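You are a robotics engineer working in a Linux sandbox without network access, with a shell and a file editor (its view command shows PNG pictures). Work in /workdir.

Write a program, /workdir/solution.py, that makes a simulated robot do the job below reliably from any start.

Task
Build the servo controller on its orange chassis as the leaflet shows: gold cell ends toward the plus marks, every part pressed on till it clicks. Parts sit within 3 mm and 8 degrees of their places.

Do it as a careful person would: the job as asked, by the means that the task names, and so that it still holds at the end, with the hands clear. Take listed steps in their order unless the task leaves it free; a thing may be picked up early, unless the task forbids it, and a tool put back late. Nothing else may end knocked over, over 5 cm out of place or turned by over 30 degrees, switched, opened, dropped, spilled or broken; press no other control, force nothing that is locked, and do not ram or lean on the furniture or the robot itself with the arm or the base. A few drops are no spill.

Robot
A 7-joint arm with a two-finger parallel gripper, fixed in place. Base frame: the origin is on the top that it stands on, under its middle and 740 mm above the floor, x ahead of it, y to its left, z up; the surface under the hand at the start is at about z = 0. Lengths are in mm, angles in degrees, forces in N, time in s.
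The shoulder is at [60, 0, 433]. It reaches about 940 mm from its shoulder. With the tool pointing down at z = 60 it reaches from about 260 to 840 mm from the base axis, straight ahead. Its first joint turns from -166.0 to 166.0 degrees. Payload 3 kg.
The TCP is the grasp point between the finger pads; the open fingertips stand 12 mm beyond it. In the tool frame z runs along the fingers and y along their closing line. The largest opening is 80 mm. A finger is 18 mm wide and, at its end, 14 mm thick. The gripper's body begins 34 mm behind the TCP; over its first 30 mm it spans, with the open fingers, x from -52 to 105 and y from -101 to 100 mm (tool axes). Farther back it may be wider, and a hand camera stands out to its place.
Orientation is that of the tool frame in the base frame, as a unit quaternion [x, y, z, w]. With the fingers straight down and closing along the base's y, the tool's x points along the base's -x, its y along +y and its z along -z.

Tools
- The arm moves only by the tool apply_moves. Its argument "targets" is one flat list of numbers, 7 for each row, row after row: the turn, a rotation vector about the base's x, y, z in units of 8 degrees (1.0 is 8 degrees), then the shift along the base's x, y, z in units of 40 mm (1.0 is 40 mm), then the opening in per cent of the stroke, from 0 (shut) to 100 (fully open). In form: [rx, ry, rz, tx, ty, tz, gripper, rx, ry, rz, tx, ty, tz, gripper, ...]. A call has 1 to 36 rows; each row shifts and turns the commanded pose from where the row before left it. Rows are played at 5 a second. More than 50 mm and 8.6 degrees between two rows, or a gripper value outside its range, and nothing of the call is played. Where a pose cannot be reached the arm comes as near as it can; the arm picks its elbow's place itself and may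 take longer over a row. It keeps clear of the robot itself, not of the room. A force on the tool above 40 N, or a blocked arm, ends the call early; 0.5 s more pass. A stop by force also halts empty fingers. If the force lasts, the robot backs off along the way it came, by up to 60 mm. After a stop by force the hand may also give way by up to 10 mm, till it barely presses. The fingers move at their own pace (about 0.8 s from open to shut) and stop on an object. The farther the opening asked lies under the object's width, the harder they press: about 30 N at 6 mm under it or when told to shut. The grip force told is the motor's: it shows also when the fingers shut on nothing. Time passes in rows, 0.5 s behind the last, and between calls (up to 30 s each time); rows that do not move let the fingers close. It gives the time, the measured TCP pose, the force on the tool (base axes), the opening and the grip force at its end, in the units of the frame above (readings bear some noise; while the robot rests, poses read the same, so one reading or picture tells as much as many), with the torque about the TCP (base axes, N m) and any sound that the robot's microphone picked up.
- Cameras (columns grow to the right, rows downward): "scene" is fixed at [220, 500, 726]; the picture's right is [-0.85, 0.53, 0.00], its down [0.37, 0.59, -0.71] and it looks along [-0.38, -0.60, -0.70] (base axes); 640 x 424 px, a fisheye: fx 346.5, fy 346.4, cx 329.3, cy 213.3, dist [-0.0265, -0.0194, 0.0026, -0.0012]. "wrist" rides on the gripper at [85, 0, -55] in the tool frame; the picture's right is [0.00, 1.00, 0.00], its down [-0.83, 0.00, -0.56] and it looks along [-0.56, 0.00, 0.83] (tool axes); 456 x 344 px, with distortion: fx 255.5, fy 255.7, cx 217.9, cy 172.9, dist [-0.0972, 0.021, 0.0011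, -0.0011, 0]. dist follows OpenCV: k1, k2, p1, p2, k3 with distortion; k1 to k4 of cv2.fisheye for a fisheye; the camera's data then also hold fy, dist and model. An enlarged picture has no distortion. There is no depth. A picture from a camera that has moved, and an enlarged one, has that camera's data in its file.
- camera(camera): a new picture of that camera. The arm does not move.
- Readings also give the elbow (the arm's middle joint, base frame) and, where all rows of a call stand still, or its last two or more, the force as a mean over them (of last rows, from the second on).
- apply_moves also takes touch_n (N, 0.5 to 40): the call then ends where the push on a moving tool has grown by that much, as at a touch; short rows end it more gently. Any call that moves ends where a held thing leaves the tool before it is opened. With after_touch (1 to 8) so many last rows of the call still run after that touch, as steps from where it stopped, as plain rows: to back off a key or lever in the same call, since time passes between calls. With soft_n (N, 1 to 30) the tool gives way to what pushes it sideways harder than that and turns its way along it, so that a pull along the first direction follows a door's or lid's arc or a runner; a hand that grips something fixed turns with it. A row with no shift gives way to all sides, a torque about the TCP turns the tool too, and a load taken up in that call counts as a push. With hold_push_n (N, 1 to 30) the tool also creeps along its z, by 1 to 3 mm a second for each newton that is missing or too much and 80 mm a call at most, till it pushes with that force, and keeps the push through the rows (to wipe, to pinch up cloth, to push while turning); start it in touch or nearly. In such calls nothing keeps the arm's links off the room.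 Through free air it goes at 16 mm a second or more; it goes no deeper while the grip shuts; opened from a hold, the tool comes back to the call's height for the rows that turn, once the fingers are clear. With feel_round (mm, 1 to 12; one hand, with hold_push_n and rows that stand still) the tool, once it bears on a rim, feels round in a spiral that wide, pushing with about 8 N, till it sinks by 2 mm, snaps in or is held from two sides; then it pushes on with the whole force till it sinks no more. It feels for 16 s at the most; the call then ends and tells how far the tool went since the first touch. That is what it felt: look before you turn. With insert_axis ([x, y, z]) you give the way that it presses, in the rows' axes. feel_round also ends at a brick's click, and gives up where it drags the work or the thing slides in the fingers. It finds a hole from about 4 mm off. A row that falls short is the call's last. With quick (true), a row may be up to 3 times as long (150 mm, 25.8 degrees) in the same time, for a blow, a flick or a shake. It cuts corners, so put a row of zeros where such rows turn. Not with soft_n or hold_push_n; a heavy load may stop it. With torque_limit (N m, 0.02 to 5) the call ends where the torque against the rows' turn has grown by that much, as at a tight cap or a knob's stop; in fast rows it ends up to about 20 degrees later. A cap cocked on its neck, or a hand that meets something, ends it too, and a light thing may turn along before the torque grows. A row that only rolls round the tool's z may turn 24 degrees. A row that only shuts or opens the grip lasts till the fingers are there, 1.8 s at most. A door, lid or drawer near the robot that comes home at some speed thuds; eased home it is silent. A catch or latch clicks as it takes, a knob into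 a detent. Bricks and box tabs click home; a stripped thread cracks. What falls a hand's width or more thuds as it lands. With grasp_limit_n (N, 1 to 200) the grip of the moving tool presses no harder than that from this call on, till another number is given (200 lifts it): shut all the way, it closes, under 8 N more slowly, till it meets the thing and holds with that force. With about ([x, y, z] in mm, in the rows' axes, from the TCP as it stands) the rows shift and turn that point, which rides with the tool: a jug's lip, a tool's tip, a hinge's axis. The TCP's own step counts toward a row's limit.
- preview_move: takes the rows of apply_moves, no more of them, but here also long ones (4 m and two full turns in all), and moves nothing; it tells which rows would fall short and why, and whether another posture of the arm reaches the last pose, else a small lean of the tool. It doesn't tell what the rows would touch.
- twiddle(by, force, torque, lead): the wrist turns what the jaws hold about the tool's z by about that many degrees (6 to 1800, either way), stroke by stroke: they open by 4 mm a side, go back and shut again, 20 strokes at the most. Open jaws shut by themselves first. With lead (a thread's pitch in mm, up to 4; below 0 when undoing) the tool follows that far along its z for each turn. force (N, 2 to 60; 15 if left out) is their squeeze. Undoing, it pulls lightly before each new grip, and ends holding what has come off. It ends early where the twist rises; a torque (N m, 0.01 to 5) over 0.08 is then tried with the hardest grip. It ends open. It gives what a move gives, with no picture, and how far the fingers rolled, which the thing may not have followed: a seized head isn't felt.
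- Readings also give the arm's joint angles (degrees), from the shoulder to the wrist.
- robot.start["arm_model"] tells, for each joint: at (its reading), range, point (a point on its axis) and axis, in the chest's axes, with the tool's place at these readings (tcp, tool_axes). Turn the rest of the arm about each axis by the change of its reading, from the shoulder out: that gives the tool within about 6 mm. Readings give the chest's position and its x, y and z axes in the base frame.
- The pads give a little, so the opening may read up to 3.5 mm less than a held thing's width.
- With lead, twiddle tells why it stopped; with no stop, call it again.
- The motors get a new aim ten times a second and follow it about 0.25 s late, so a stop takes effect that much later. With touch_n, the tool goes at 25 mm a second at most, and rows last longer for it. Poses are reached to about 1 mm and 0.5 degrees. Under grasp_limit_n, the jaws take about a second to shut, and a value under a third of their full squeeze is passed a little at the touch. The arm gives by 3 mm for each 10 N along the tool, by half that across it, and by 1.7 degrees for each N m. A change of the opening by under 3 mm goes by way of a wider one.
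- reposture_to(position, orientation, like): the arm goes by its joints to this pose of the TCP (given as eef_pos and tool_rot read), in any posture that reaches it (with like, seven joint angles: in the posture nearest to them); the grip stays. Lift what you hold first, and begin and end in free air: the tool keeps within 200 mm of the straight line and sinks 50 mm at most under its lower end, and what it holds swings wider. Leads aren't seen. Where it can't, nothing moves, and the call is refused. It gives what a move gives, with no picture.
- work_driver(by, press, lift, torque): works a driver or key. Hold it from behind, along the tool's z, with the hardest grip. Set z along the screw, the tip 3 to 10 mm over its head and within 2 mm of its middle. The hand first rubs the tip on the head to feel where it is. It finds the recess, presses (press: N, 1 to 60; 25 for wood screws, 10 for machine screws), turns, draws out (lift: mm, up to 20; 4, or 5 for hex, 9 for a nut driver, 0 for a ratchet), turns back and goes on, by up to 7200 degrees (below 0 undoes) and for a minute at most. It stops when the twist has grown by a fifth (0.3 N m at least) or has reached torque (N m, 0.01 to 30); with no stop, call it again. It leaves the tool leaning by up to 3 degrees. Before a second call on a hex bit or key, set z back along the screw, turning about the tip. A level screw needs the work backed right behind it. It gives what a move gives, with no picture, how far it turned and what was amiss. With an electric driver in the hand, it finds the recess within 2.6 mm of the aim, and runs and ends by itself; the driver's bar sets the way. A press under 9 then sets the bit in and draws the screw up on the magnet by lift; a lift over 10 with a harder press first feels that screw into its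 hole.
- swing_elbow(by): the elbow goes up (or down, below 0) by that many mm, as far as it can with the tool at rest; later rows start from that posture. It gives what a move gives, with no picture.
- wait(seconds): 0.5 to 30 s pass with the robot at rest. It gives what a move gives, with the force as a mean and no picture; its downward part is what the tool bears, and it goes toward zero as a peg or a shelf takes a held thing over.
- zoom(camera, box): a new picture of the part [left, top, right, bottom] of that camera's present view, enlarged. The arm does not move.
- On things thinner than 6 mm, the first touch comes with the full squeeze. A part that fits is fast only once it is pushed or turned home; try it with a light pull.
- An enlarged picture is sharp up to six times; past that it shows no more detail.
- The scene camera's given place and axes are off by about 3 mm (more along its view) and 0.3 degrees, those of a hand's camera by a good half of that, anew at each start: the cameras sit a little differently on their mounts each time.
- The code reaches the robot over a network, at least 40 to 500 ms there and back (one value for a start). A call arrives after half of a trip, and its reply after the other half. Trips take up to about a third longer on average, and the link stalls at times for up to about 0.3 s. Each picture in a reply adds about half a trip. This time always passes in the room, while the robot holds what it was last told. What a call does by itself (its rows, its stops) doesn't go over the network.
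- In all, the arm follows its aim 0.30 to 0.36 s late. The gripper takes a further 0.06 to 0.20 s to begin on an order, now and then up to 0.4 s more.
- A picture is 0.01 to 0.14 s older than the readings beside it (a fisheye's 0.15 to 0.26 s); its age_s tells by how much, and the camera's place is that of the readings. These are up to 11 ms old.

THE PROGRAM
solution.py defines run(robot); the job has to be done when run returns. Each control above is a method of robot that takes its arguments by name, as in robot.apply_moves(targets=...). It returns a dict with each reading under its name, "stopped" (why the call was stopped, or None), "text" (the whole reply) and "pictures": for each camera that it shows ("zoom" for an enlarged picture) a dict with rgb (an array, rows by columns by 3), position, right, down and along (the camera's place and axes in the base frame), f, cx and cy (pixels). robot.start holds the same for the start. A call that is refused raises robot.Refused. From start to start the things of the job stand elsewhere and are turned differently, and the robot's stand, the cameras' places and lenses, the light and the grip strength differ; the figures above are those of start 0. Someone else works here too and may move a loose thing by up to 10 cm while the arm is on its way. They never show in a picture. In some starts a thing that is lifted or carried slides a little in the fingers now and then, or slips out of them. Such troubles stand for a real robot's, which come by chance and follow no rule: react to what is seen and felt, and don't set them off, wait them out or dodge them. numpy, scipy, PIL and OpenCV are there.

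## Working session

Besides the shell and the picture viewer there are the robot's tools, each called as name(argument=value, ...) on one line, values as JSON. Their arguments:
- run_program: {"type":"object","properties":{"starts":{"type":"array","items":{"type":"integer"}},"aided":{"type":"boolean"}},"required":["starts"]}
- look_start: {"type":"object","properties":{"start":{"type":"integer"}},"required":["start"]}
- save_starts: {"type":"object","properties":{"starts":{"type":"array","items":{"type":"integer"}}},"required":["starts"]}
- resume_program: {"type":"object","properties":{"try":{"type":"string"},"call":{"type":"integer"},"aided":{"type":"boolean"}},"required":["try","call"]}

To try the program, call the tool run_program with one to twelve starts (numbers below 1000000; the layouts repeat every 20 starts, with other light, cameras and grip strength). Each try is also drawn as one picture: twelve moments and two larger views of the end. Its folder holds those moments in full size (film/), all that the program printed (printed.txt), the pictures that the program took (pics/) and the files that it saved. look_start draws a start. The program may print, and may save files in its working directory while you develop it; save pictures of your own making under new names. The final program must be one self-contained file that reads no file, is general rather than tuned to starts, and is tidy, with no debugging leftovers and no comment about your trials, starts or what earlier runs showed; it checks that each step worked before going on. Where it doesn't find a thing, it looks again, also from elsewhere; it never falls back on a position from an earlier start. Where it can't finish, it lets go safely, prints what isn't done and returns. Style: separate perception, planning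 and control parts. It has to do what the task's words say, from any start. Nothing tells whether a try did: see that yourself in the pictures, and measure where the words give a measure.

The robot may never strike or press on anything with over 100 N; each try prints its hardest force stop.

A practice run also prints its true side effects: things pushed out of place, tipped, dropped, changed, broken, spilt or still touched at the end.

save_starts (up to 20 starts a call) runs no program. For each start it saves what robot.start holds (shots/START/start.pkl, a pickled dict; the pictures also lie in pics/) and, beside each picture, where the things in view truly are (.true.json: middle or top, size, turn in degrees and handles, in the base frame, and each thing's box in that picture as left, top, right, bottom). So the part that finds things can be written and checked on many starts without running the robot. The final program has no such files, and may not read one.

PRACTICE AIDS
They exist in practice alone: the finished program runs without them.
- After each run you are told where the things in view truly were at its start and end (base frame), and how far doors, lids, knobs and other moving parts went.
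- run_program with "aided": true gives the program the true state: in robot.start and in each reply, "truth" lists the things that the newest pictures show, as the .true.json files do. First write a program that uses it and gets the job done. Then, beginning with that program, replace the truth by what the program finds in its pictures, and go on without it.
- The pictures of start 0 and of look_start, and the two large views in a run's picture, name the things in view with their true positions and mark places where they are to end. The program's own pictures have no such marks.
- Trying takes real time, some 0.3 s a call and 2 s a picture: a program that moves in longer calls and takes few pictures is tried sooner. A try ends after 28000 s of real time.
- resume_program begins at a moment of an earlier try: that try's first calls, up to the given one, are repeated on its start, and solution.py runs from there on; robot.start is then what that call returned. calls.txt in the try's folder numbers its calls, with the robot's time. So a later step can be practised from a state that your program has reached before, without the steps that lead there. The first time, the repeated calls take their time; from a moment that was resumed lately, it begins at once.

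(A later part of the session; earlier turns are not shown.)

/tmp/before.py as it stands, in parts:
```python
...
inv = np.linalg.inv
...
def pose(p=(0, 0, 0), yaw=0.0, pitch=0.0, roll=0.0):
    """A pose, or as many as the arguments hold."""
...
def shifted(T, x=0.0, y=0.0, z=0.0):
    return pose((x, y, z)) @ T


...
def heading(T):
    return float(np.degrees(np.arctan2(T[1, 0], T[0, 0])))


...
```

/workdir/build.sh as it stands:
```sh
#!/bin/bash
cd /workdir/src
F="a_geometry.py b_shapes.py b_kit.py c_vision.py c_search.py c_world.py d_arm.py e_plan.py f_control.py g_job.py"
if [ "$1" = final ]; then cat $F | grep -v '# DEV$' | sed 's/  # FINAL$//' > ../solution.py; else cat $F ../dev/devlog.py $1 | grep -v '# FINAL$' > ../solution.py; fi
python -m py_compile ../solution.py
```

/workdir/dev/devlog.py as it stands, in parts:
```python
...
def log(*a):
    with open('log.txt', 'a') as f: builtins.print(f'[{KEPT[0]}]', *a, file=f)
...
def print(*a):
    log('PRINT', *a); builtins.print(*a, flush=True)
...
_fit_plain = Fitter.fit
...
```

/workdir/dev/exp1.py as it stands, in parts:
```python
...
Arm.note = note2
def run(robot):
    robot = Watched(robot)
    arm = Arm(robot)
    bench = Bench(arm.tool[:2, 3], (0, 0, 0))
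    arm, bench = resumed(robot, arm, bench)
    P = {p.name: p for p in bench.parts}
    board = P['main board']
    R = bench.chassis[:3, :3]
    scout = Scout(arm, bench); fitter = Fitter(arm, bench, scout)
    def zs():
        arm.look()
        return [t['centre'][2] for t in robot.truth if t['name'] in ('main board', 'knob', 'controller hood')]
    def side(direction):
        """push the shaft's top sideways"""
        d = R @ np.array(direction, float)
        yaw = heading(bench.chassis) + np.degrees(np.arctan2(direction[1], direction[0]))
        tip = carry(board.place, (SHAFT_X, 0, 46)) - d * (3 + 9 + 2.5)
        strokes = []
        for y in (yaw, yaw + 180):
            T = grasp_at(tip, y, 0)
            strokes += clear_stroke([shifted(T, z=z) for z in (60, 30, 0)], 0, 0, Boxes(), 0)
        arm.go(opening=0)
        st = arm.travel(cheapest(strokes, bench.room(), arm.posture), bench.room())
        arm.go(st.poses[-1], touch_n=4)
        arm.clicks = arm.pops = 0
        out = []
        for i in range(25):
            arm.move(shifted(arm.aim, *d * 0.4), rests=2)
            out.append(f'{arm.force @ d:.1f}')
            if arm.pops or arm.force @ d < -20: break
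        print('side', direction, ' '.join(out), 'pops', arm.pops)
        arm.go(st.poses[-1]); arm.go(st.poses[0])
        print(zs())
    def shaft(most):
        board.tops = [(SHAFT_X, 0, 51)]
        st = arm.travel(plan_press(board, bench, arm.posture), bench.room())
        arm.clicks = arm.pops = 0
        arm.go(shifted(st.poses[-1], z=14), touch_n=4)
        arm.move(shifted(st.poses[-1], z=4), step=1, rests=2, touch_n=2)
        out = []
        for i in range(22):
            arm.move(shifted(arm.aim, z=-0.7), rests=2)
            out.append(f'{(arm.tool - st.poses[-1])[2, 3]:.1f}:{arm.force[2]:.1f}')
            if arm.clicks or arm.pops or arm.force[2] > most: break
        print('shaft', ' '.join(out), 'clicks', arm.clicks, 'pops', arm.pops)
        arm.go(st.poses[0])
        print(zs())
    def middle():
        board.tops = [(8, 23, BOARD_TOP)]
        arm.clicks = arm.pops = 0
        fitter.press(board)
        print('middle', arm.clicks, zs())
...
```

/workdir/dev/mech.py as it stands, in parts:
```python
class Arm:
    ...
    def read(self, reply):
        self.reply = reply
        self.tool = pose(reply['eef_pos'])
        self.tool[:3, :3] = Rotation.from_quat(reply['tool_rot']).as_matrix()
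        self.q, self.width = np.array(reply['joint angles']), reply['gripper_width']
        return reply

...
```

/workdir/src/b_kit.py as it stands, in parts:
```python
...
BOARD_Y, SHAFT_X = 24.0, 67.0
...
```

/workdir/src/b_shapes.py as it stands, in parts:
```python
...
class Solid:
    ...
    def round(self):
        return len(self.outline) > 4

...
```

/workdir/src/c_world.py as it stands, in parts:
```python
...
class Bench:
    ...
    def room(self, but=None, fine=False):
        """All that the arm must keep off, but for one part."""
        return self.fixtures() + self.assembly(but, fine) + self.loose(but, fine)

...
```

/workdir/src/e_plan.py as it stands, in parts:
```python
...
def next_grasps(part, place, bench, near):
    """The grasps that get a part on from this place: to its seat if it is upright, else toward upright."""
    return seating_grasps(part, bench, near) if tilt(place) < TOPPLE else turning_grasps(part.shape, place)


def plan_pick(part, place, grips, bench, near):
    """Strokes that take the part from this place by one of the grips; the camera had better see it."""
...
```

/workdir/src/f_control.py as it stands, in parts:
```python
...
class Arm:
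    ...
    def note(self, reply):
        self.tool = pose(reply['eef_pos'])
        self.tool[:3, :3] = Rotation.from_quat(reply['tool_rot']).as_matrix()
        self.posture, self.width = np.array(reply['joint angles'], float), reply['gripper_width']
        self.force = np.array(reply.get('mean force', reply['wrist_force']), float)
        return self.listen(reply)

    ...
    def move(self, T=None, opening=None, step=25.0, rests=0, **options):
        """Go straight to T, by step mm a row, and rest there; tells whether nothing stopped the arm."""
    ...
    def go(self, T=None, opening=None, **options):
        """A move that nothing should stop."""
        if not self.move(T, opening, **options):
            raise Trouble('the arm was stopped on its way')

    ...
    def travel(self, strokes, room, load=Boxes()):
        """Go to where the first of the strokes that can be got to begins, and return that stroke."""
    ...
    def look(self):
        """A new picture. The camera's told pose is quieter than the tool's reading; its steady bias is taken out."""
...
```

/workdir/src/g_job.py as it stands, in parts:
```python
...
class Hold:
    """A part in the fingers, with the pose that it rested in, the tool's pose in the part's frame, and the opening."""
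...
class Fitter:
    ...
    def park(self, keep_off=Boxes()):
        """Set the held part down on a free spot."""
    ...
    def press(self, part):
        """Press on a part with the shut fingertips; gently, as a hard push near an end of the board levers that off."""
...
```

```bash
cd /workdir/runs; for x in 035_start47:691 035_start49:400 042_start69:193 043_start73:770 037_start48:750; do f=${x%:*}; c=${x#*:}; echo "#### $f"; grep -B3 -A14 "call $c " $f/log.txt | cut -c1-150; done
```

```text
#### 035_start47
[140]   shut 16.6 [-0.3  1.1 -0.2] [-0.3 -0.3  0. ] [0. 0. 0.] 0.64 T[ 1.3 -0.2 -1. ] yaw 0.0 tilt 0 in tool [-0.1  0.1 17.2] 45.5
[140]  seat 4 [ -32.   13.   27.  153.  -25.   26. -184.] centred by [-0.   0.1  0. ]
[140]   in    [-1.7  0.  -5.9] [-0.8 -0.7 -0.4]
[140]     call 691 snap, pop None [-0.2 -0.   1. ]
[140]    force before/after 1.6 [-0.2 -0.   1. ] z 3.9
[140]   press knob [ 0.6 -0.3  0.8] [-0.3 -0.7 15. ] 1
[140] PRINT Trouble with the knob: it did not click.
[142]  hover 0.77 18 33 [-29.  12.  20. 159. -24.  11. -53.] T[0.  0.4 0.8] yaw 0.0 tilt 0
[144]   z [-0.  -0.2  0.4] 0.74
[146]   shut 17.1 [ 0.5  0.1 -0.2] [-0.   0.6  0. ] [0. 0. 0.] 0.79 T[ 0.5 -0.3 -0.3] yaw 0.0 tilt 0 in tool [-0.3  0.1 16. ] -89.9
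[146]     call 715 pop None [-0.7  0.2  0.7]
[146]  seat 1 [-33.  12.  24. 159. -27.  11. -51.] centred by [-0.   0.1  0. ]
[146]     call 731 snap None [-0.2 -0.   1.3]
[146]    force before/after 0.9 [-0.2 -0.   1.3] z -0.3
[146]   in    [-0.3 -0.1 -6.2] [ 0.1  0.2 -1.3]
[146]   press knob [0.9 0.1 0.6] [-2.1 -0.6 15.5] 2
[146]   press hood [ 0.1 -0.4  0.6] [-0.6 -3.  18.4] 2
[146] PRINT Trouble with the knob: it did not click.
#### 035_start49
[88]   touch [-0.7 -0.4 -5. ] [-0.9 -0.2 -2. ]
[88]   touch [-0.8 -0.4 -3.3] [-3.8  0.6 -2.6]
[88]   in    [-1.   0.5 -2.3] [-1.9 -2.8 -1.6]
[88]     call 400 snap, pop None [0.5 0.7 3.2]
[88]    force before/after 2.1 [0.5 0.7 3.2] z 3.8
[88]   press terminal block [-0.1 -0.3  0.7] [ 0.1  1.1 16.9] 1
[88] PRINT Trouble with the terminal block: it did not click.
[90]  hover 0.53 10 37 [ -47.   21.   32.  158.  112.  -12. -174.] T[ 0.2 -0.1  0.6] yaw 0.1 tilt 0
[92]   z [-0.6  0.2  0.7] 0.48
[94]  hover 0.7 9 37 [ -44.   20.   30.  159.  112.  -11. -172.] T[ 3.1 -3.6  0.6] yaw 0.0 tilt 0
[96]   z [-0.4 -0.4  0.6] 0.61
[98]   shut 20.9 [0.2 0.2 0.1] [0.4 0.  0. ] [0. 0. 0.] 0.29 T[ 0.1  0.4 -0. ] yaw -0.4 tilt 0 in tool [-0.  -0.3 20.1] 0.1
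[98]     call 432 pop None [ 0.1  0.4 -0.3]
[98]  seat 5 [ -45.   21.   30.  156.  118.  -12. -180.] centred by [-0.  -0.3  0. ]
[98]   in    [-0.  -0.4 -2.1] [ 0.1  0.1 -0.1]
[98] DEV [ -40.5   21.    24.8  155.2  122.4  -10.3 -185. ] [ -42.1   20.6   27.8  157.6  112.8  -10.5 -173.9]
[98]     call 462 snap None [-0.2 -0.1  0.5]
[98]    force before/after 0.7 [-0.2 -0.1  0.5] z 3.8
#### 042_start69
[76] DEV [ -26.2   25.5   23.4  142.9  143.2  -16.6 -194. ] [ -29.7   25.8   29.   144.8  133.6  -17.3 -182.6]
[76]  seat 8 [ -30.   26.   29.  145.  134.  -17. -183.] centred by [ 0. -0.  0.]
[76]   in    [-0.6  0.1 -2.1] [ 0.2  0.1 -0.1]
[76]     call 193 snap, pop None [0.1 0.6 3.7]
[76]    force before/after 2.2 [0.1 0.6 3.7] z 7.4
[76]   press display module [ 0.5 -0.3  0.4] [0.1 0.6 3.7] 1
[76]     call 203 snap None [-0.1 -0.   1.1]
[76]    force before/after -0.5 [-0.1 -0.   1.1] z 7.4
[76]   press main board [0.  0.4 0.4] [-0.1 -0.   1.1] 1
[76] == driver module  cpu 19 call 204
[78]  hover 0.8 18 37 [ 32.  33. -13. 134.  26.  16. -82.] T[-1.   1.1  0.1] yaw 0.4 tilt 0
[80]   z [-0.   0.2 -0.5] 0.78
[82]   shut 21.2 [0.6 0.5 0.5] [ 0.  -0.2 -0. ] [-0.  -0.  -0.1] 0.73 T[-0.1  0.1 -0.1] yaw -0.3 tilt 0 in tool [ 0.5  0.  23.1] 180.0
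[82] REFUSED 70 [ -4.4  23.2  10.6 148.5  72.5  -2.5 -36.5] [-36.   23.9  30.5 148.5 131.4 -15.7  -5. ] it found no way there; nothing moved 21.2
[82]  seat 15 [-39.  24.  34. 149. 127. -17.   0.] centred by [-0. -0.  0.]
[82]   in    [-0.  -0.  -2.9] [ 0.1 -0.3  0.3]
[82]     call 256 snap None [0. 0. 1.]
[82]    force before/after 1.7 [0. 0. 1.] z 6.7
#### 043_start73
[185] DEV [-12.2  18.1  26.  157.1 137.4 -10.1 -79.5] [-14.8  18.   30.5 158.9 129.1 -10.3 -69.1]
[185]  seat 12 [ -15.   18.   48.  158.  128.  -16. -164.] centred by [ 0. -0.  0.]
[185]   in    [-0.3 -0.1 -6.7] [-1.1 -0.3 -0.5]
[185]     call 770 snap, pop None [0.3 0.3 2.3]
[185]    force before/after 0.7 [0.3 0.3 2.3] z 7.6
[185]   press knob [ 0.5 -0.4  0.6] [0.3 0.3 2.3] 1
[185]   press hood [-0.5  0.4  0.5] [-1.1  0.6  7.4] 0
[185]   press knob [0.3 0.4 0.5] [ 1.  -0.5  4.9] 0
[185] PRINT The servo controller is built.
#### 037_start48
[144]   shut 16.9 [-0.8  0.3  0.5] [-0.1 -0.1  0. ] [0. 0. 0.] 0.95 T[-0.   0.2 -0.4] yaw 0.0 tilt 0 in tool [-0.8 -0.1 16.7] 179.9
[144]  seat 11 [-12.  18.  45. 156. 132. -17. -34.] centred by [-0.  -0.1  0. ]
[144]   in    [-0.8  0.2 -6.1] [ 0.2  0.3 -0.2]
[144]     call 750 snap, snap None [0.4 0.5 1.2]
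[144]    force before/after 1.7 [0.4 0.5 1.2] z 3.3
[144]   press knob [0.3 1.  0.3] [0.4 0.5 1.2] 2
[145] PRINT 0 0 [('main b', 49.0, [23.0, 75.0]), ('displa', 42.0, [33.0, 50.0]), ('driver', 43.0, [33.0, 54.0]), ('relay', 44.0, [33.0, 55.0]), ('fuse
```

```bash
cd /workdir/runs; grep -A45 "call 731 " 035_start47/log.txt | cut -c1-130 | grep -v "hover\|  z \|shut"; cd ../dev; python - <<'EOF'
s = open('exp1.py').read()
a = s.index("    middle()\n    _fit_plain")
s = s[:a] + '''    for p in bench.parts[1:]: _fit_plain(fitter, p)
    print(zs())
    knob = P['knob']
    def pull(twist_first):
        knob.fitted = False
        grips = next_grasps(knob, knob.place, bench, arm.posture)
        picks = plan_pick(knob, knob.place, grips, bench, arm.posture)
        st = arm.travel(picks, bench.room())
        arm.go(st.poses[0], st.opening); arm.go(st.poses[-2]); arm.go(st.poses[-1], step=3)
        arm.clicks = arm.pops = 0
        arm.move(opening=0, rests=3, grasp_limit_n=6); arm.move(rests=3, grasp_limit_n=200)
        out = [f'grip {arm.force @ R} pops {arm.pops} |']
        for i in range(8 if twist_first else 0):
            arm.move(arm.aim @ pose(yaw=2), rests=2)
            out.append(f'{arm.torque[2]:.2f}' + '!' * arm.pops)
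            if arm.pops: break
        out.append('| pull')
        z0 = arm.tool[2, 3]
        for i in range(16):
            arm.move(shifted(arm.aim, z=1), rests=2)
            out.append(f'{arm.tool[2, 3] - z0:.1f}:{arm.force[2]:.1f}' + '!' * arm.pops + '^' * arm.clicks)
        print(' '.join(out))
        fitter.hold = Hold(knob, knob.place, inv(knob.place) @ st.poses[-1], arm.width)
        bench.note(knob, None)
        arm.go(st.poses[0])
        print(zs())
        arm.pops = arm.clicks = 0
        fitter.park()
        arm.look()
        board.tops = [(SHAFT_X, 0, 51)]
        shaft(12)
        arm.pops = arm.clicks = 0
        _fit_plain(fitter, knob)
        print('refitted', zs())
    for d, tw in (((0, 1, 0), 1), ((0, -1, 0), 0), ((0, 1, 0), 0), ((0, -1, 0), 1)):
        side(d)
        pull(tw)
'''
s = s.replace("(SHAFT_X, 0, 46)) - d * (3 + 9 + 2.5)", "(SHAFT_X, 0, 48)) - d * (9 + 9 + 2.5)")
s = s.replace("arm.force @ d < -20", "arm.force @ d < -5")
open('exp1.py', 'w').write(s)
EOF
cd ..; ./build.sh ../dev/exp1.py
```

```text
[146]     call 731 snap None [-0.2 -0.   1.3]
[146]    force before/after 0.9 [-0.2 -0.   1.3] z -0.3
[146]   in    [-0.3 -0.1 -6.2] [ 0.1  0.2 -1.3]
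[146]   press knob [0.9 0.1 0.6] [-2.1 -0.6 15.5] 2
[146]   press hood [ 0.1 -0.4  0.6] [-0.6 -3.  18.4] 2
[146] PRINT Trouble with the knob: it did not click.
[152]     call 781 pop, pop, pop None [ 0.5  0.3 -0.1]
[152]  seat 0 [-30.  12.  22. 159. -24.  11.  37.] centred by [-0.  0.  0.]
[152]   in    [-0.6 -0.6 -6.1] [0.2 0.5 0.2]
[152]     call 808 snap None [1.2 0.4 1.9]
[152]    force before/after 1.2 [1.2 0.4 1.9] z 4.2
[152]   press knob [0.4 0.5 0.6] [-1.8  0.4 15.6] 3
[152]     call 824 snap None [ 0.1 -0.1  1.9]
[152]    force before/after -0.7 [ 0.1 -0.1  1.9] z 3.4
[152]   press hood [ 0.2 -0.3  0.4] [-1.  -0.5 15.2] 4
[152] PRINT Trouble with the knob: it did not click.
[158]     call 845 pop, pop None [-0.3 -0.5 -0.9]
[158] DEV [  19.9   23.3  -27.3  136.7 -149.8  -14.7 -191. ] [  16.6   23.   -21.9  135.5 -159.1  -14.5 -180.5]
[158]  seat 2 [  17.   23.  -22.  136. -159.  -14. -180.] centred by [0.  0.1 0. ]
[158]   in    [-1.6 -0.4 -6.5] [ 1.5  1.2 -0.7]
[158]     call 874 snap None [0.  0.3 1.8]
[158]    force before/after 1.8 [0.  0.3 1.8] z 3.9
[158]   press knob [ 0.  -0.2  0.6] [-1.5  1.6 14.3] 5
[158]     call 892 snap None [-0.6 -0.   6.5]
[158]    force before/after 3.1 [-0.6 -0.   6.5] z 3.8
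[158]   press hood [0.3 0.2 0.8] [ 0.8  0.7 14.8] 6
[158] PRINT Trouble with the knob: it did not click.
[158] PRINT Giving up: the knob would not go on.
[158] PRINT Not fitted: knob.
```

resume_program(try="044_start84", call=163, aided=true)

```text
start 84: the program crashed; ended at 6521 s after 3979 calls; force stops 0; side effects: arm servo was pushed out of place; picture: runs/051_start84/film.png
truly, at the start (base frame, mm): main board middle [399.0, 218.0, 26.0], turned 83.0 degrees; display module middle [267.0, 389.0, 9.0], turned 118.0 degrees; driver module middle [279.0, 262.0, 11.0], turned 41.0 degrees; relay middle [407.0, 107.0, 11.0], turned 21.0 degrees; fuse middle [249.0, 217.0, 10.0], turned 117.0 degrees; terminal block middle [408.0, -14.0, 10.0], turned -34.0 degrees; buzzer middle [140.0, 270.0, 9.0], turned 61.0 degrees; lithium cell middle [195.0, -284.0, 9.0], turned 91.0 degrees; lithium cell middle [452.0, -180.0, 9.0], turned -122.0 degrees; controller hood middle [344.0, -194.0, 29.0], turned -92.0 degrees; servo controller leaflet middle [597.0, 45.0, 133.0], turned -90.0 degrees; cell rest middle [195.0, -130.0, 7.0], turned -90.0 degrees
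truly, at the end (base frame, mm): controller hood middle [317.0, -394.0, 29.0], turned 124.0 degrees; joint servo middle [179.0, 350.0, 16.0], turned 41.0 degrees; thumb nut middle [200.0, 465.0, 7.0], turned -90.0 degrees; index pin middle [195.0, 535.0, 33.0], turned -90.0 degrees; pin stand middle [195.0, 535.0, 11.0], turned -90.0 degrees; joint servo middle [278.0, 545.0, 16.0], turned -84.0 degrees; counterweight middle [365.0, 525.0, 7.0], turned -90.0 degrees; arm turret middle [279.0, 691.0, 53.0], turned to -90.0 degrees (shut -135.0, open 45.0)
truly, parts that move: arm turret turns from -135 (shut) to 45 (open) degrees: -90 at the start, -90 to -90 on the way, -90 at the end; forearm link turns from -30 (shut) to 45 (open) degrees: 25 at the start, 25 to 25 on the way, 25 at the end; lower arm link turns from -20 (shut) to 40 (open) degrees: 25 at the start, 25 to 25 on the way, 25 at the end
r the arm
Could not look at [-180.  167.]: there is no clear way for the arm
Trouble with the knob: it was not found.
Could not look at [544. 624.]: there is no clear way for the arm
Could not look at [544. 624.]: there is no clear way for the arm
Could not look at [278. 534.]: there is no clear way for the arm
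Could not look at [593. 617.]: there is no clear way for the arm
Could not look at [593. 617.]: there is no clear way for the arm
Could not look at [593. 617.]: there is no clear way for the arm
Could not look at [251. 603.]: there is no clear way for the arm
Could not look at [251. 603.]: there is no clear way for the arm
Could not look at [251. 603.]: there is no clear way for the arm
Could not look at [251. 603.]: there is no clear way for the arm
Could not look at [514. 615.]: there is no clear way for the arm
Could not look at [514. 615.]: there is no clear way for the arm
Could not look at [514. 615.]: there is no clear way for the arm
Could not look at [228. 599.]: there is no clear way for the arm
Could not look at [228. 599.]: there is no clear way for the arm
Could not look at [228. 599.]: there is no clear way for the arm
Could not look at [228. 599.]: there is no clear way for the arm
Could not look at [519. 637.]: there is no clear way for the arm
Could not look at [519. 637.]: there is no clear way for the arm
Could not look at [519. 637.]: there is no clear way for the arm
Trouble with the knob: it was not found.
Could not look at [287. 602.]: there is no clear way for the arm
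Could not look at [287. 602.]: there is no clear way for the arm
Could not look at [287. 602.]: there is no clear way for the arm
Could not look at [287. 602.]: there is no clear way for the arm
Could not look at [512. 632.]: there is no clear way for the arm
Could not look at [512. 632.]: there is no clear way for the arm
Could not look at [512. 632.]: there is no clear way for the arm
The knob is not where it was.
Traceback (most recent call last):
  File "solution.py", line 2251, in run
    pull(tw)
    ~~~~^^^^
  File "solution.py", line 2247, in pull
    _fit_plain(fitter, knob)
    ~~~~~~~~~~^^^^^^^^^^^^^^
  File "solution.py", line 1836, in fit
    raise Trouble(f'the {part.name} would not go on')
<run_path>.Trouble: the knob would not go on
```

```bash
cd /workdir/runs; grep -n "PRINT" 051_start84/log.txt | grep -v "Could not" | head -40 | cut -c1-330; echo; awk '/PRINT side/{k=1} k' 051_start84/log.txt | grep -v "Could not" | head -70 | cut -c1-200
```

```text
93:[150] PRINT [49.0, 52.0, 74.0]
95:[150] PRINT side (0, 1, 0) 0.3 0.1 -0.1 0.0 0.0 0.2 -0.2 -1.8 -2.5 -1.1 pops 1
96:[151] PRINT [50.0, 52.0, 75.0]
98:[151] PRINT grip [-0.   0.  -0.1] pops 0 | 0.02 -0.01 0.03 0.04 0.01 0.03 0.00 0.01 | pull 0.0:0.3 0.9:-1.2 2.0:-1.4 2.8:-1.4 3.7:-1.3 4.9:-1.3 5.7:-1.2 6.0:-2.3 7.3:-2.5 7.9:-3.0 10.1:-3.0!!! 11.1:-0.1!!! 12.9:-0.2!!! 13.9:-0.3!!! 13.8:-0.4!!! 15.7:0.0!!!
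99:[152] PRINT [52.0, 52.0, 148.0]
103:[153] PRINT shaft 6.5:0.3 6.4:3.3 6.3:6.5 6.2:10.1 6.2:10.1 6.2:13.1 clicks 0 pops 0
104:[154] PRINT [52.0, 52.0, 9.0]
114:[161] PRINT refitted [50.0, 52.0, 75.0]
115:[161] PRINT side (0, -1, 0) -0.2 -0.1 0.1 0.2 -0.0 0.3 0.3 -0.5 -0.6 -0.7 -0.6 -1.4 -1.4 -1.0 -1.8 -1.9 -1.4 -1.4 -2.5 -4.7 -4.2 -6.4 pops 0
116:[162] PRINT [50.0, 52.0, 75.0]
117:[162] PRINT grip [-0.1  0.1  0.1] pops 0 | | pull 0.8:0.2 1.1:-0.1 2.7:-0.9 3.3:-1.4 4.9:-1.3 5.5:-1.5 6.1:-2.2 7.5:-2.2 8.6:-2.1 8.6:-2.2 9.8:-2.3 11.1:-2.4 12.1:-2.2 13.2:-2.6 13.9:-2.9 15.0:-2.5
118:[163] PRINT [119.0, 106.0, 150.0]
122:[164] PRINT shaft 2.8:-0.1 2.9:-0.4 1.9:-0.1 0.9:-0.1 0.9:-0.1 0.1:0.1 -1.2:0.3 -1.2:0.1 -2.3:0.1 -3.3:0.1 -3.3:0.1 -4.3:-0.1 -5.3:-0.0 -5.3:0.1 -6.3:0.2 -7.5:0.1 -7.4:-0.2 -8.4:0.1 -9.6:-0.4 -9.6:-0.3 -10.4:0.2 -11.5:-0.1 clicks 0 pops 0
123:[165] PRINT [26.0, 29.0, 51.0]
125:[167] PRINT The knob is not where it was.
180:[311] PRINT Trouble with the knob: it was not found.
246:[463] PRINT Trouble with the knob: it found no way in.
304:[605] PRINT Trouble with the knob: it was not found.
356:[755] PRINT Trouble with the knob: it was not found.
399:[871] PRINT Trouble with the knob: the fingers met something.
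403:[875] PRINT Trouble with the knob: the fingers met something.
465:[999] PRINT Trouble with the knob: it was not found.
523:[1133] PRINT Trouble with the knob: it was not found.
585:[1255] PRINT Trouble with the knob: it was not found.
637:[1375] PRINT Trouble with the knob: the fingers shut on nothing.
702:[1487] PRINT Trouble with the knob: it was not found.
761:[1623] PRINT Trouble with the knob: it was not found.
782:[1674] PRINT The knob is not where it was.

[150] PRINT side (0, 1, 0) 0.3 0.1 -0.1 0.0 0.0 0.2 -0.2 -1.8 -2.5 -1.1 pops 1
[151] PRINT [50.0, 52.0, 75.0]
[151]     call 726 pop, pop, pop None [-0.5 -0.  -3. ]
[151] PRINT grip [-0.   0.  -0.1] pops 0 | 0.02 -0.01 0.03 0.04 0.01 0.03 0.00 0.01 | pull 0.0:0.3 0.9:-1.2 2.0:-1.4 2.8:-1.4 3.7:-1.3 4.9:-1.3 5.7:-1.2 6.0:-2.3 7.3:-2.5 7.9:-3.0 10.1:-3.0!!! 11.1:-0
[152] PRINT [52.0, 52.0, 148.0]
[152]  park at [ 260. -352.] lean 0
[152]     call 737 None stopped in row 10: the force on the tool changed by as much as was asked; the commanded pose now lie [0.2 0.8 0.7]
[153]     call 746 None stopped in row 10: the force on the tool changed by as much as was asked; the commanded pose now lie [ 0.2 -0.7  0.5]
[153] PRINT shaft 6.5:0.3 6.4:3.3 6.3:6.5 6.2:10.1 6.2:10.1 6.2:13.1 clicks 0 pops 0
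[154] PRINT [52.0, 52.0, 9.0]
[156]  hover 0.89 23 33 [ -80.   28.   10.  147.  -47.    7. -189.] T[-1.   0.   0.6] yaw 0.0 tilt 0
[158]   z [ 0.4 -0.4  0.8] 0.92
[160]   shut 16.4 [-0.1 -0.2  0.1] [-0.6  0.1 -0. ] [ 0. -0.  0.] 0.97 T[ 1.3 -0.3 -0.2] yaw 0.0 tilt 0 in tool [-0.2  0.  16.1] -180.0
[160]  seat 16 [  15.   14.  -28.  155. -151.  -13. -175.] centred by [-0. -0.  0.]
[160]   touch [ -0.4  -0.3 -13.3] [-1.  -0.4 -2.2]
[160]   in    [ 0.1 -0.3 -5.9] [-0.7 -0.1 -0. ]
[160]     call 802 snap None [-0.4 -0.3  1.3]
[160]    force before/after 1.0 [-0.4 -0.3  1.3] z 7.7
[160]   press knob [-0.2 -0.2  0.7] [-0.4 -0.3  1.3] 1
[161] PRINT refitted [50.0, 52.0, 75.0]
[161] PRINT side (0, -1, 0) -0.2 -0.1 0.1 0.2 -0.0 0.3 0.3 -0.5 -0.6 -0.7 -0.6 -1.4 -1.4 -1.0 -1.8 -1.9 -1.4 -1.4 -2.5 -4.7 -4.2 -6.4 pops 0
[162] PRINT [50.0, 52.0, 75.0]
[162] PRINT grip [-0.1  0.1  0.1] pops 0 | | pull 0.8:0.2 1.1:-0.1 2.7:-0.9 3.3:-1.4 4.9:-1.3 5.5:-1.5 6.1:-2.2 7.5:-2.2 8.6:-2.1 8.6:-2.2 9.8:-2.3 11.1:-2.4 12.1:-2.2 13.2:-2.6 13.9:-2.9 15.0:-2.5
[163] PRINT [119.0, 106.0, 150.0]
[163]     call 857 snap None [-0.3 -0.5 -1.9]
[163]  park at [ 260. -352.] lean 0
[163]     call 859 None stopped in row 2: the force on the tool changed by as much as was asked; the commanded pose now lies [ 0.2 -0.2 -2.1]
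[164] PRINT shaft 2.8:-0.1 2.9:-0.4 1.9:-0.1 0.9:-0.1 0.9:-0.1 0.1:0.1 -1.2:0.3 -1.2:0.1 -2.3:0.1 -3.3:0.1 -3.3:0.1 -4.3:-0.1 -5.3:-0.0 -5.3:0.1 -6.3:0.2 -7.5:0.1 -7.4:-0.2 -8.4:0.1 -9.6:-0.4 -9.6:-0.
[165] PRINT [26.0, 29.0, 51.0]
[167]  hover 0.25 22 33 [ -79.   28.   10.  147.  -44.    7. -192.] T[-6.   2.  42.6] yaw 0.0 tilt 0
[167] PRINT The knob is not where it was.
[167] DEV [-88.2  -2.2  32.4 156.9  63.5  17.2  79. ] [-73.7  -1.9  17.8 157.   63.3  16.6  79.2]
[168]   seek knob [(0.9, array([ 318., -410.,    8.])), (0.88, array([ 349., -432.,    8.])), (0.88, array([ 270., -385.,    8.]))]
[176]   inspect 0.52 [ 349.4 -436.8   25.3] tilt 139 T[-95.4  86.8  25.7] yaw -0.0 tilt 0 cpu 39
[177]   seek knob [(0.88, array([ 349., -432.,    8.])), (0.88, array([ 348., -435.,    8.])), (0.88, array([ 270., -385.,    8.]))]
[185]   inspect 0.57 [ 351.  -430.1   34.1] tilt 88 T[-97.   80.1  16.9] yaw -0.0 tilt 0 cpu 46
[186]   seek knob [(0.88, array([ 270., -385.,    8.])), (0.85, array([ 306., -380.,    8.])), (0.83, array([ 286., -368.,    8.]))]
[194]   inspect 0.38 [ 292.1 -398.5   16.1] tilt 166 T[-38.1  48.5  34.9] yaw 0.0 tilt 0 cpu 53
[195]   seek knob [(0.85, array([ 306., -380.,    8.])), (0.83, array([ 286., -368.,    8.])), (0.83, array([ 287., -400.,    8.]))]
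[203]   inspect 0.48 [ 324.6 -417.9   21.3] tilt 16 T[-70.6  67.9  29.7] yaw 0.0 tilt 0 cpu 61
[204]   seek knob [(0.87, array([ 341., -408.,    8.])), (0.83, array([ 286., -368.,    8.])), (0.83, array([ 287., -400.,    8.]))]
[212]   inspect 0.49 [ 351.8 -433.    27.6] tilt 132 T? cpu 68
[213]   seek knob [(0.83, array([ 286., -368.,    8.])), (0.83, array([ 287., -400.,    8.])), (0.75, array([ 292., -406.,    8.]))]
[221]   inspect 0.35 [ 274.1 -382.6   32.9] tilt 134 T[-20.1  32.6  18.1] yaw -0.0 tilt 0 cpu 76
[222]   seek knob [(0.83, array([ 287., -400.,    8.])), (0.75, array([ 292., -406.,    8.])), (0.75, array([518., 625.,   8.]))]
[230]   inspect 0.38 [ 291.8 -394.5   18.9] tilt 161 T[-37.8  44.5  32.1] yaw -0.0 tilt 0 cpu 83
[231]   seek knob [(0.75, array([518., 625.,   8.])), (0.75, array([545., 622.,   8.])), (0.74, array([242., 601.,   8.]))]
[234]   seek knob [(0.75, array([545., 622.,   8.])), (0.74, array([242., 601.,   8.])), (0.74, array([ 239., -380.,    8.]))]
[240]   inspect 0.46 [506.2 629.7  29. ] tilt 83 T? cpu 91
[241]   seek knob [(0.74, array([242., 601.,   8.])), (0.74, array([ 239., -380.,    8.])), (0.73, array([195., 520.,   8.]))]
[242]   seek knob [(0.74, array([ 239., -380.,    8.])), (0.74, array([303., 600.,   8.])), (0.74, array([275., 491.,   8.]))]
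[250]   inspect 0.42 [ 272.3 -378.9   29.6] tilt 105 T[-18.3  28.9  21.4] yaw -0.0 tilt 0 cpu 99
[251]   seek knob [(0.74, array([303., 600.,   8.])), (0.74, array([275., 491.,   8.])), (0.73, array([195., 520.,   8.]))]
[252]   seek knob [(0.74, array([275., 491.,   8.])), (0.73, array([195., 520.,   8.])), (0.71, array([270., 549.,   8.]))]
[260]   inspect 0.55 [289.5 481.4  22.2] tilt 173 T? cpu 107
[260] DEV [ 25.7  -3.2 -47.7 151.8 -57.7  30.6  83.8] [ 13.5  -2.8 -35.5 151.9 -56.7  29.9  83.2]
[261]   seek knob [(0.8, array([ 354., -458.,    8.])), (0.73, array([195., 520.,   8.])), (0.71, array([270., 549.,   8.]))]
[269]   inspect 0.52 [ 350.  -429.4   31.7] tilt 88 T[-96.   79.4  19.3] yaw 0.0 tilt 0 cpu 115
[270]   seek knob [(0.73, array([195., 520.,   8.])), (0.71, array([ 329., -388.,    8.])), (0.71, array([270., 549.,   8.]))]
[278]   inspect 0.44 [209.9 521.   14. ] tilt 6 T? cpu 123
[279]   seek knob [(0.71, array([ 329., -388.,    8.])), (0.71, array([270., 549.,   8.])), (0.71, array([239., -44.,  65.]))]
[287]   inspect 0.53 [ 350.7 -429.2   30.9] tilt 91 T[-96.7  79.2  20.1] yaw 0.0 tilt 0 cpu 133
[287]   seek knob [(0.71, array([270., 549.,   8.])), (0.71, array([239., -44.,  65.])), (0.71, array([358., 600.,   8.]))]
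[295]   inspect 0.52 [272.7 544.8  25.8] tilt 168 T? cpu 141
[295]   seek knob [(0.71, array([239., -44.,  65.])), (0.71, array([358., 600.,   8.])), (0.71, array([297., -44.,  65.]))]
[303]   inspect 0.25 [192.1 -12.7  69.5] tilt 72 T? cpu 149
[303]   seek knob [(0.71, array([358., 600.,   8.])), (0.71, array([297., -44.,  65.])), (0.64, array([214., -44.,  65.]))]
[303]   seek knob [(0.71, array([297., -44.,  65.])), (0.64, array([214., -44.,  65.])), (0.61, array([ 679., -162.,    8.]))]
[311]   inspect 0.35 [329.9 -40.7  60.6] tilt 17 T[ -75.9 -309.3   -9.6] yaw -0.0 tilt 0 cpu 156
[311] PRINT Trouble with the knob: it was not found.
```

```bash
cd /workdir/dev; grep "main b" ../runs/037_start48/log.txt | tail -1 | cut -c1-700; rm -f ../runs/051_start84/p[2-9]??.png ../runs/051_start84/p????.png; python - <<'EOF'
s = open('exp1.py').read()
a = s.index("    for p in bench.parts[1:]")
s = s[:a] + '''    _fit_plain(fitter, P['relay']); _fit_plain(fitter, P['knob'])
    print(zs())
    for d in ((0, 1, 0), (0, -1, 0), (0, 1, 0), (0, -1, 0)):
        side(d)
        if arm.pops:
            shaft(14)
            if not arm.clicks:
                arm.clicks = 0; P['relay'].drag = 8; fitter.press(P['relay']); print('relay', arm.clicks, zs())
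            if not arm.clicks: middle()
'''
s = s.replace("[(SHAFT_X, 0, 51)]", "[(SHAFT_X, 0, 59.2)]").replace("        board.tops = [(SHAFT_X, 0, 59.2)]\n", "        board.tops = [(SHAFT_X, 0, 59.4)]\n")
open('exp1.py', 'w').write(s)
EOF
cd ..; ./build.sh ../dev/exp1.py
```

```text
[145] PRINT 0 0 [('main b', 49.0, [23.0, 75.0]), ('displa', 42.0, [33.0, 50.0]), ('driver', 43.0, [33.0, 54.0]), ('relay', 44.0, [33.0, 55.0]), ('fuse', 44.0, [34.0, 54.0]), ('termin', 43.0, [33.0, 53.0]), ('buzzer', 32.0, [23.0, 42.0]), ('lithiu', 36.0, [27.0, 45.0]), ('lithiu', 38.0, [29.0, 47.0]), ('contro', 52.0, [23.0, 81.0]), ('knob', 74.0, [65.0, 82.0])]
```

resume_program(try="044_start84", call=163, aided=true)

```text
start 84: the program ran to its end; ended at 661 s after 329 calls; force stops 0; side effects: none; picture: runs/052_start84/film.png
truly, at the start (base frame, mm): main board middle [399.0, 218.0, 26.0], turned 83.0 degrees; display module middle [267.0, 389.0, 9.0], turned 118.0 degrees; driver module middle [279.0, 262.0, 11.0], turned 41.0 degrees; relay middle [407.0, 107.0, 11.0], turned 21.0 degrees; fuse middle [249.0, 217.0, 10.0], turned 117.0 degrees; terminal block middle [408.0, -14.0, 10.0], turned -34.0 degrees; buzzer middle [140.0, 270.0, 9.0], turned 61.0 degrees; lithium cell middle [195.0, -284.0, 9.0], turned 91.0 degrees; lithium cell middle [452.0, -180.0, 9.0], turned -122.0 degrees; controller hood middle [344.0, -194.0, 29.0], turned -92.0 degrees; servo controller leaflet middle [597.0, 45.0, 133.0], turned -90.0 degrees; cell rest middle [195.0, -130.0, 7.0], turned -90.0 degrees
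truly, at the end (base frame, mm): main board middle [294.0, 50.0, 49.0], turned -90.0 degrees; display module middle [267.0, 389.0, 9.0], turned 118.0 degrees; driver module middle [279.0, 262.0, 11.0], turned 41.0 degrees; relay middle [294.0, 53.0, 44.0], turned -90.0 degrees; fuse middle [249.0, 217.0, 10.0], turned 117.0 degrees; terminal block middle [408.0, -14.0, 10.0], turned -34.0 degrees; buzzer middle [140.0, 270.0, 9.0], turned 61.0 degrees; lithium cell middle [195.0, -284.0, 9.0], turned 91.0 degrees; lithium cell middle [452.0, -180.0, 9.0], turned -122.0 degrees; controller hood middle [344.0, -194.0, 29.0], turned -92.0 degrees; knob middle [294.0, -17.0, 74.0], turned 64.0 degrees; cell rest middle [195.0, -130.0, 7.0], turned -90.0 degrees; servo controller leaflet middle [597.0, 45.0, 133.0], turned -90.0 degrees
[49.0, 29.0, 74.0]
side (0, 1, 0) 0.0 -0.0 -0.2 0.4 -0.1 0.1 0.3 -2.2 -2.4 -1.2 pops 1
[50.0, 29.0, 75.0]
shaft 2.7:-0.2 2.7:0.3 1.6:0.1 0.6:0.2 0.6:0.5 0.0:1.7 -0.3:2.5 -0.4:6.5 -0.5:9.9 -0.5:10.2 -0.5:13.4 -0.5:13.3 -0.5:16.0 clicks 0 pops 0
[49.0, 29.0, 74.0]
relay 0 [49.0, 29.0, 74.0]
middle 1 [49.0, 29.0, 74.0]
side (0, -1, 0) 0.3 0.2 -0.2 0.2 -0.0 0.1 -0.0 -0.2 -3.1 -3.5 -1.5 pops 1
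[50.0, 29.0, 75.0]
shaft 3.0:-0.1 2.2:0.1 2.2:0.0 1.1:0.0 0.5:1.0 -0.2:1.7 -0.2:3.3 -0.3:6.1 -0.3:6.7 -0.4:10.0 -0.4:9.9 -0.4:13.2 -0.6:15.8 clicks 0 pops 0
[49.0, 29.0, 74.0]
relay 0 [49.0, 29.0, 74.0]
middle 1 [49.0, 29.0, 74.0]
side (0, 1, 0) 0.3 -0.1 0.1 -0.2 -0.0 0.2 -2.5 -2.8 -2.6 -1.5 pops 1
[50.0, 29.0, 75.0]
shaft 3.3:0.1 2.6:-0.5 1.5:-0.1 1.5:0.1 0.7:0.9 -0.3:1.2 -0.4:3.1 -0.5:6.2 -0.5:6.1 -0.6:9.8 -0.6:9.7 -0.6:12.9 -0.8:16.0 clicks 0 pops 0
[49.0, 29.0, 74.0]
relay 0 [49.0, 29.0, 74.0]
middle 1 [49.0, 29.0, 74.0]
side (0, -1, 0) 0.0 -0.0 0.1 -0.0 0.1 0.1 0.2 -0.1 -0.0 -2.7 -3.0 -3.5 -1.5 pops 1
[50.0, 29.0, 75.0]
shaft 2.9:-0.1 1.8:-0.1 1.8:0.1 0.7:-0.1 0.2:1.2 0.2:1.1 -0.1:3.1 -0.2:6.0 -0.2:5.9 -0.3:9.6 -0.3:13.2 -0.3:13.2 -0.6:16.2 clicks 0 pops 0
[49.0, 29.0, 74.0]
relay 0 [49.0, 29.0, 74.0]
middle 1 [49.0, 29.0, 74.0]
```

```bash
cd /workdir/runs; python3 - <<'EOF'
import glob,re,collections
D=collections.defaultdict(list)
for f in sorted(glob.glob('0[34][0-9]_*/log.txt')):
    if f[:3] < '038' or f[:3] > '045': continue
    L=open(f).read().split('\n')
    for i,l in enumerate(L):
        m=re.search(r'force before/after (\S+) \[(.*?)\] z (\S+)',l)
        if m and i+1<len(L):
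            p=re.search(r'press (.*?) \[(.*?)\]',L[i+1])
            if p: D[p[1]].append((float(m[1]),[float(x) for x in m[2].split()],float(m[3])-7,'pop' in L[i-1]))
import numpy as np
for k,v in D.items():
    b=np.array([x[0] for x in v]); a=np.array([x[1] for x in v]); z=np.array([x[2] for x in v])
    print(k,len(v),'before',np.percentile(b,[10,50,90]).round(1),'after',np.percentile(a[:,2],[10,50,90,100]).round(1),'side',np.percentile(np.hypot(a[:,0],a[:,1]),[50,90,100]).round(1),'z',np.percentile(z,[10,50,90]).round(1), [x for x in v if x[3]])
print(sorted((x[1][2],x[0],round(x[2],1)) for x in D['knob']))
EOF
grep -E "call [0-9]+ .*pop" 03[89]*/log.txt 04[0-5]*/log.txt | cut -c1-110
```

```text
main board 107 before [-0.2  0.4  2.3] after [1.6 2.8 5.1 6.5] side [0.9 1.9 3.4] z [0.8 1.1 1.2] []
relay 44 before [-0.1  0.8  1.8] after [0.1 0.6 1.8 3.8] side [0.2 0.5 0.9] z [0.8 1.1 1.4] []
fuse 46 before [0.  1.  1.8] after [0.2 0.9 3.6 4.7] side [0.3 0.8 1.5] z [0.8 1.1 1.5] []
terminal block 46 before [0.2 0.8 1.7] after [0.2 0.6 1.4 3.9] side [0.3 0.5 0.9] z [0.4 0.7 1.1] []
buzzer 45 before [-0.2  0.5  1.3] after [-0.1  0.4  1.2  4. ] side [0.2 0.4 0.6] z [0.7 1.1 1.5] []
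second cell 45 before [4.3 5.3 6.1] after [5.2 5.6 6.  7.4] side [0.9 2.6 4.4] z [-0.8  0.   0.7] []
display module 45 before [-0.1  0.7  2.1] after [0.1 0.7 1.4 3.7] side [0.3 0.6 1.6] z [0.6 1.  1.3] [(2.2, [0.1, 0.6, 3.7], 0.40000000000000036, True)]
driver module 45 before [0.1 0.7 1.8] after [0.  0.9 2.4 3.8] side [0.2 0.6 1.3] z [-0.1  0.3  0.6] []
first cell 43 before [4.8 5.6 6.1] after [5.4 5.5 5.8 6.6] side [0.9 1.4 4.1] z [-0.5  0.2  0.7] []
hood 38 before [1.4 2.8 3.1] after [3.1 3.9 4.3 7. ] side [0.5 0.9 1.1] z [0.  0.4 0.7] []
knob 43 before [0.  0.7 1.6] after [0.2 0.7 2.3 4. ] side [0.2 0.4 0.9] z [0.4 0.7 1.1] [(0.7, [0.3, 0.3, 2.3], 0.5999999999999996, True)]
[(-0.3, 0.1, 0.8), (0.0, 1.2, 0.7), (0.1, 0.0, 1.8), (0.1, 0.5, 0.4), (0.2, 0.3, 0.6), (0.2, 0.6, 0.5), (0.2, 0.8, 0.8), (0.2, 1.0, 1.0), (0.3, 0.2, 1.5), (0.3, 0.3, 0.9), (0.3, 0.4, 1.2), (0.3, 0.7, 1.1), (0.4, 0.4, 0.5), (0.4, 0.6, 0.4), (0.4, 1.4, 0.5), (0.4, 1.4, 0.6), (0.5, 1.0, 0.5), (0.5, 1.1, 0.5), (0.5, 1.6, 0.6), (0.6, -0.2, 1.1), (0.6, 1.5, 0.7), (0.7, 0.9, 0.5), (0.7, 1.4, 0.6), (0.8, -0.0, 0.8), (0.8, 0.3, 0.9), (0.8, 1.0, 0.3), (0.8, 1.3, 1.1), (1.0, 0.0, 0.2), (1.0, 2.1, 0.9), (1.2, 0.3, 0.6), (1.3, 0.1, 0.9), (1.3, 0.3, 0.7), (1.4, 1.0, 0.8), (1.4, 1.6, 0.5), (1.5, 0.3, 0.6), (1.5, 2.1, 0.9), (1.9, 1.4, 1.1), (2.1, 1.8, 0.7), (2.3, 0.7, 0.6), (3.0, 0.0, 0.9), (3.7, 0.2, 0.4), (3.7, 1.5, 1.0), (4.0, 2.1, 0.7)]
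039_start52/log.txt:[1161]     call 2969 pop None [ 0.5 -0.2  1.5]
041_start62/log.txt:[60]     call 162 pop None [0.2 0.3 0.1]
041_start62/log.txt:[60]     call 185 pop None [-0.5 -0.5 12.5]
041_start62/log.txt:[60]     call 207 pop None [-0.6 -0.3 12.4]
041_start62/log.txt:[60]     call 231 pop None [-0.3 -0.5 12. ]
041_start62/log.txt:[66]     call 301 pop None [-0.3 -0.9 12. ]
041_start62/log.txt:[66]     call 324 pop None [ 0.  -1.1 12.4]
041_start62/log.txt:[66]     call 347 pop None [-0.5 -0.9 12.2]
041_start62/log.txt:[87]     call 445 pop None [ 1.  -2.6  9.5]
041_start62/log.txt:[87]     call 477 pop None [-0.  -0.5  9.5]
041_start62/log.txt:[87]     call 516 pop None [-0.3 -0.4 12.3]
041_start62/log.txt:[93]     call 577 pop None [ 0.1 -0.8 12.9]
041_start62/log.txt:[93]     call 615 pop None [-0.7 -1.1 12.5]
041_start62/log.txt:[93]     call 652 pop None [-0.5 -0.5 12.3]
041_start62/log.txt:[99]     call 732 pop None [ 0.1 -2.1  9.3]
041_start62/log.txt:[99]     call 779 pop None [-0.4 -0.6 12.8]
041_start62/log.txt:[99]     call 831 pop None [-0.4 -0.7 12.2]
041_start62/log.txt:[105]     call 926 pop None [-0.  -0.8 12.6]
041_start62/log.txt:[105]     call 987 pop None [-0.3 -0.8 12.5]
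041_start62/log.txt:[105]     call 1053 pop None [-0.4 -0.9 12.5]
041_start62/log.txt:[111]     call 1160 pop None [-0.1 -0.6 12.2]
041_start62/log.txt:[111]     call 1238 pop None [ 0.  -0.2 11.9]
041_start62/log.txt:[111]     call 1314 pop None [-0.4 -0.6 12.4]
041_start62/log.txt:[117]     call 1440 pop None [-0.7 -0.9 12.2]
041_start62/log.txt:[117]     call 1521 pop None [-0.2 -0.7 12.3]
041_start62/log.txt:[117]     call 1602 pop None [-0.3 -1.  12.5]
041_start62/log.txt:[123]     call 1732 pop None [-0.2 -0.9 12.2]
041_start62/log.txt:[123]     call 1816 pop None [ 0.  -0.4 12.3]
041_start62/log.txt:[123]     call 1897 pop None [-0.2 -0.5 12.4]
041_start62/log.txt:[138]     call 2043 pop None [-0.5 -0.6 12.3]
041_start62/log.txt:[138]     call 2125 pop None [-0.2 -0.8 12.6]
041_start62/log.txt:[138]     call 2206 pop None [-0.2 -0.7 12.2]
041_start62/log.txt:[144]     call 2332 pop None [-0.3 -0.6 12.5]
041_start62/log.txt:[144]     call 2413 pop None [-0.1 -0.6 12.5]
041_start62/log.txt:[144]     call 2492 pop None [-0.6 -1.1 12.3]
041_start62/log.txt:[159]     call 2636 pop None [-0.1 -0.7 12.3]
041_start62/log.txt:[159]     call 2716 pop None [-0.4 -0.9 12.6]
041_start62/log.txt:[159]     call 2798 pop None [-0.1 -0.7 12.3]
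041_start62/log.txt:[165]     call 2926 pop None [-0.1 -0.4 12.3]
041_start62/log.txt:[165]     call 3006 pop None [-0.3 -0.9 12.5]
041_start62/log.txt:[165]     call 3087 pop None [-0.2 -0.8 12.5]
041_start62/log.txt:[180]     call 3229 pop None [-0.4 -0.5 12.3]
041_start62/log.txt:[180]     call 3312 pop None [-0.3 -0.9 12.6]
041_start62/log.txt:[180]     call 3394 pop None [ 0.2 -0.4 12.3]
041_start62/log.txt:[186]     call 3523 pop None [-0.1 -1.1 12.4]
041_start62/log.txt:[186]     call 3603 pop None [-0.2 -0.5 12.2]
041_start62/log.txt:[186]     call 3682 pop None [-0.  -0.5  9. ]
041_start62/log.txt:[201]     call 3825 pop None [-0.2 -0.9 12.9]
041_start62/log.txt:[201]     call 3905 pop None [-0.3 -0.5 12.5]
041_start62/log.txt:[201]     call 3986 pop None [ 0.5 -0.1 12.4]
041_start62/log.txt:[207]     call 4117 pop None [-0.7 -0.9 12.3]
041_start62/log.txt:[207]     call 4198 pop None [-0.4 -0.6 12.4]
041_start62/log.txt:[207]     call 4279 pop None [-0.1 -0.7 12.4]
041_start62/log.txt:[222]     call 4424 pop None [-0.5 -1.  12.6]
041_start62/log.txt:[222]     call 4504 pop None [-0.3 -1.  12.4]
041_start62/log.txt:[222]     call 4584 pop None [-0.4 -0.9 12.4]
041_start62/log.txt:[244]     call 4746 pop None [-0.5 -0.5 12.1]
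041_start62/log.txt:[244]     call 4826 pop None [-0.3 -0.7 12.3]
041_start62/log.txt:[244]     call 4906 pop None [-0.1 -0.4  9.4]
041_start62/log.txt:[250]     call 5031 pop None [-0.3 -0.4 12.2]
041_start62/log.txt:[250]     call 5111 pop None [-0.4 -0.6 12.4]
041_start62/log.txt:[250]     call 5192 pop None [-0.2 -0.7 12.2]
041_start62/log.txt:[265]     call 5336 pop None [ 0.1 -1.1 12.8]
041_start62/log.txt:[265]     call 5417 pop None [ 0.  -0.6 12.4]
041_start62/log.txt:[265]     call 5497 pop None [-0.3 -0.5 12.4]
041_start62/log.txt:[271]     call 5622 pop None [-0.4 -0.6  9.4]
041_start62/log.txt:[271]     call 5705 pop None [-0.1 -1.1 12.4]
041_start62/log.txt:[271]     call 5786 pop None [-0.3 -0.5 12.2]
042_start69/log.txt:[76]     call 193 snap, pop None [0.1 0.6 3.7]
043_start73/log.txt:[185]     call 770 snap, pop None [0.3 0.3 2.3]
045_start75/log.txt:[78]     call 157 pop None [-0.2  0.2 -0.7]
045_start75/log.txt:[214]     call 925 pop None [-0.  -0.5 -0. ]
045_start91/log.txt:[120]     call 619 pop None [ 0.1 -0.5 -0.2]
```

```bash
cd /workdir/dev; python - <<'EOF'
s = open('exp1.py').read()
a = s.index("    _fit_plain(fitter, P['relay'])")
s = s[:a] + '''    for n in ('relay', 'terminal block', 'hood', 'knob'): _fit_plain(fitter, P[n])
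    print(zs())
    knob = P['knob']
    def pull(direction, F):
        d = R @ np.array(direction, float)
        knob.fitted = False
        grips = next_grasps(knob, knob.place, bench, arm.posture)
        picks = plan_pick(knob, knob.place, grips, bench, arm.posture)
        st = arm.travel(picks, bench.room())
        arm.go(st.poses[0], st.opening); arm.go(st.poses[-2]); arm.go(st.poses[-1], step=3)
        arm.clicks = arm.pops = 0
        arm.move(opening=0, rests=3, grasp_limit_n=6); arm.move(rests=3, grasp_limit_n=200)
        out = [f'pull {direction} {F} yaw {heading(inv(bench.chassis) @ arm.tool):.0f} |']
        for i in range(8):
            arm.move(shifted(arm.aim, *d), rests=2)
            out.append(f'{-arm.force @ d:.1f}' + '!' * arm.pops)
            if arm.pops or -arm.force @ d > F: break
        out.append('| up')
        z0 = arm.tool[2, 3]
        for i in range(5):
            if arm.pops: break
            arm.move(shifted(arm.aim, z=1), rests=2)
            out.append(f'{arm.tool[2, 3] - z0:.1f}:{arm.force[2]:.1f}/{-arm.force @ d:.1f}' + '!' * arm.pops + '^' * arm.clicks)
        out.append('| back')
        arm.move(shifted(st.poses[-1], z=arm.aim[2, 3] - st.poses[-1][2, 3]), rests=2)
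        for i in range(6):
            arm.move(shifted(arm.aim, z=2), rests=2)
            out.append(f'{arm.tool[2, 3] - z0:.1f}:{arm.force[2]:.1f}' + '!' * arm.pops + '^' * arm.clicks)
        print(' '.join(out))
        if arm.force[2] < -0.9:
            arm.move(st.poses[-1], step=2, touch_n=3); arm.move(opening=30, rests=2); arm.go(st.poses[0]); knob.fitted = True
            arm.clicks = 0; fitter.press(P['hood']); print('stuck; hood', arm.clicks, zs())
            return
        fitter.hold = Hold(knob, knob.place, inv(knob.place) @ st.poses[-1], arm.width)
        bench.note(knob, None)
        arm.go(st.poses[0])
        arm.pops = arm.clicks = 0
        fitter.park()
        shaft(12, 51)
        arm.clicks = 0; fitter.press(P['hood']); print('hood', arm.clicks)
        arm.pops = arm.clicks = 0
        _fit_plain(fitter, knob)
        print('refitted', zs())
    for d, e, F in (((0, 1, 0), (0, 1, 0), 4), ((0, -1, 0), (1, 0, 0), 7), ((0, 1, 0), (-1, 0, 0), 7), ((0, -1, 0), (0, -1, 0), 4)):
        side(d)
        pull(e, F)
'''
s = s.replace("def shaft(most):", "def shaft(most, top):").replace("[(SHAFT_X, 0, 59.4)]", "[(SHAFT_X, 0, top)]")
s = s.replace("def run(robot):", "TRIES = 3\ndef run(robot):")
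open('exp1.py', 'w').write(s)
EOF
cd ..; ./build.sh ../dev/exp1.py
```

```text
(no output)
```

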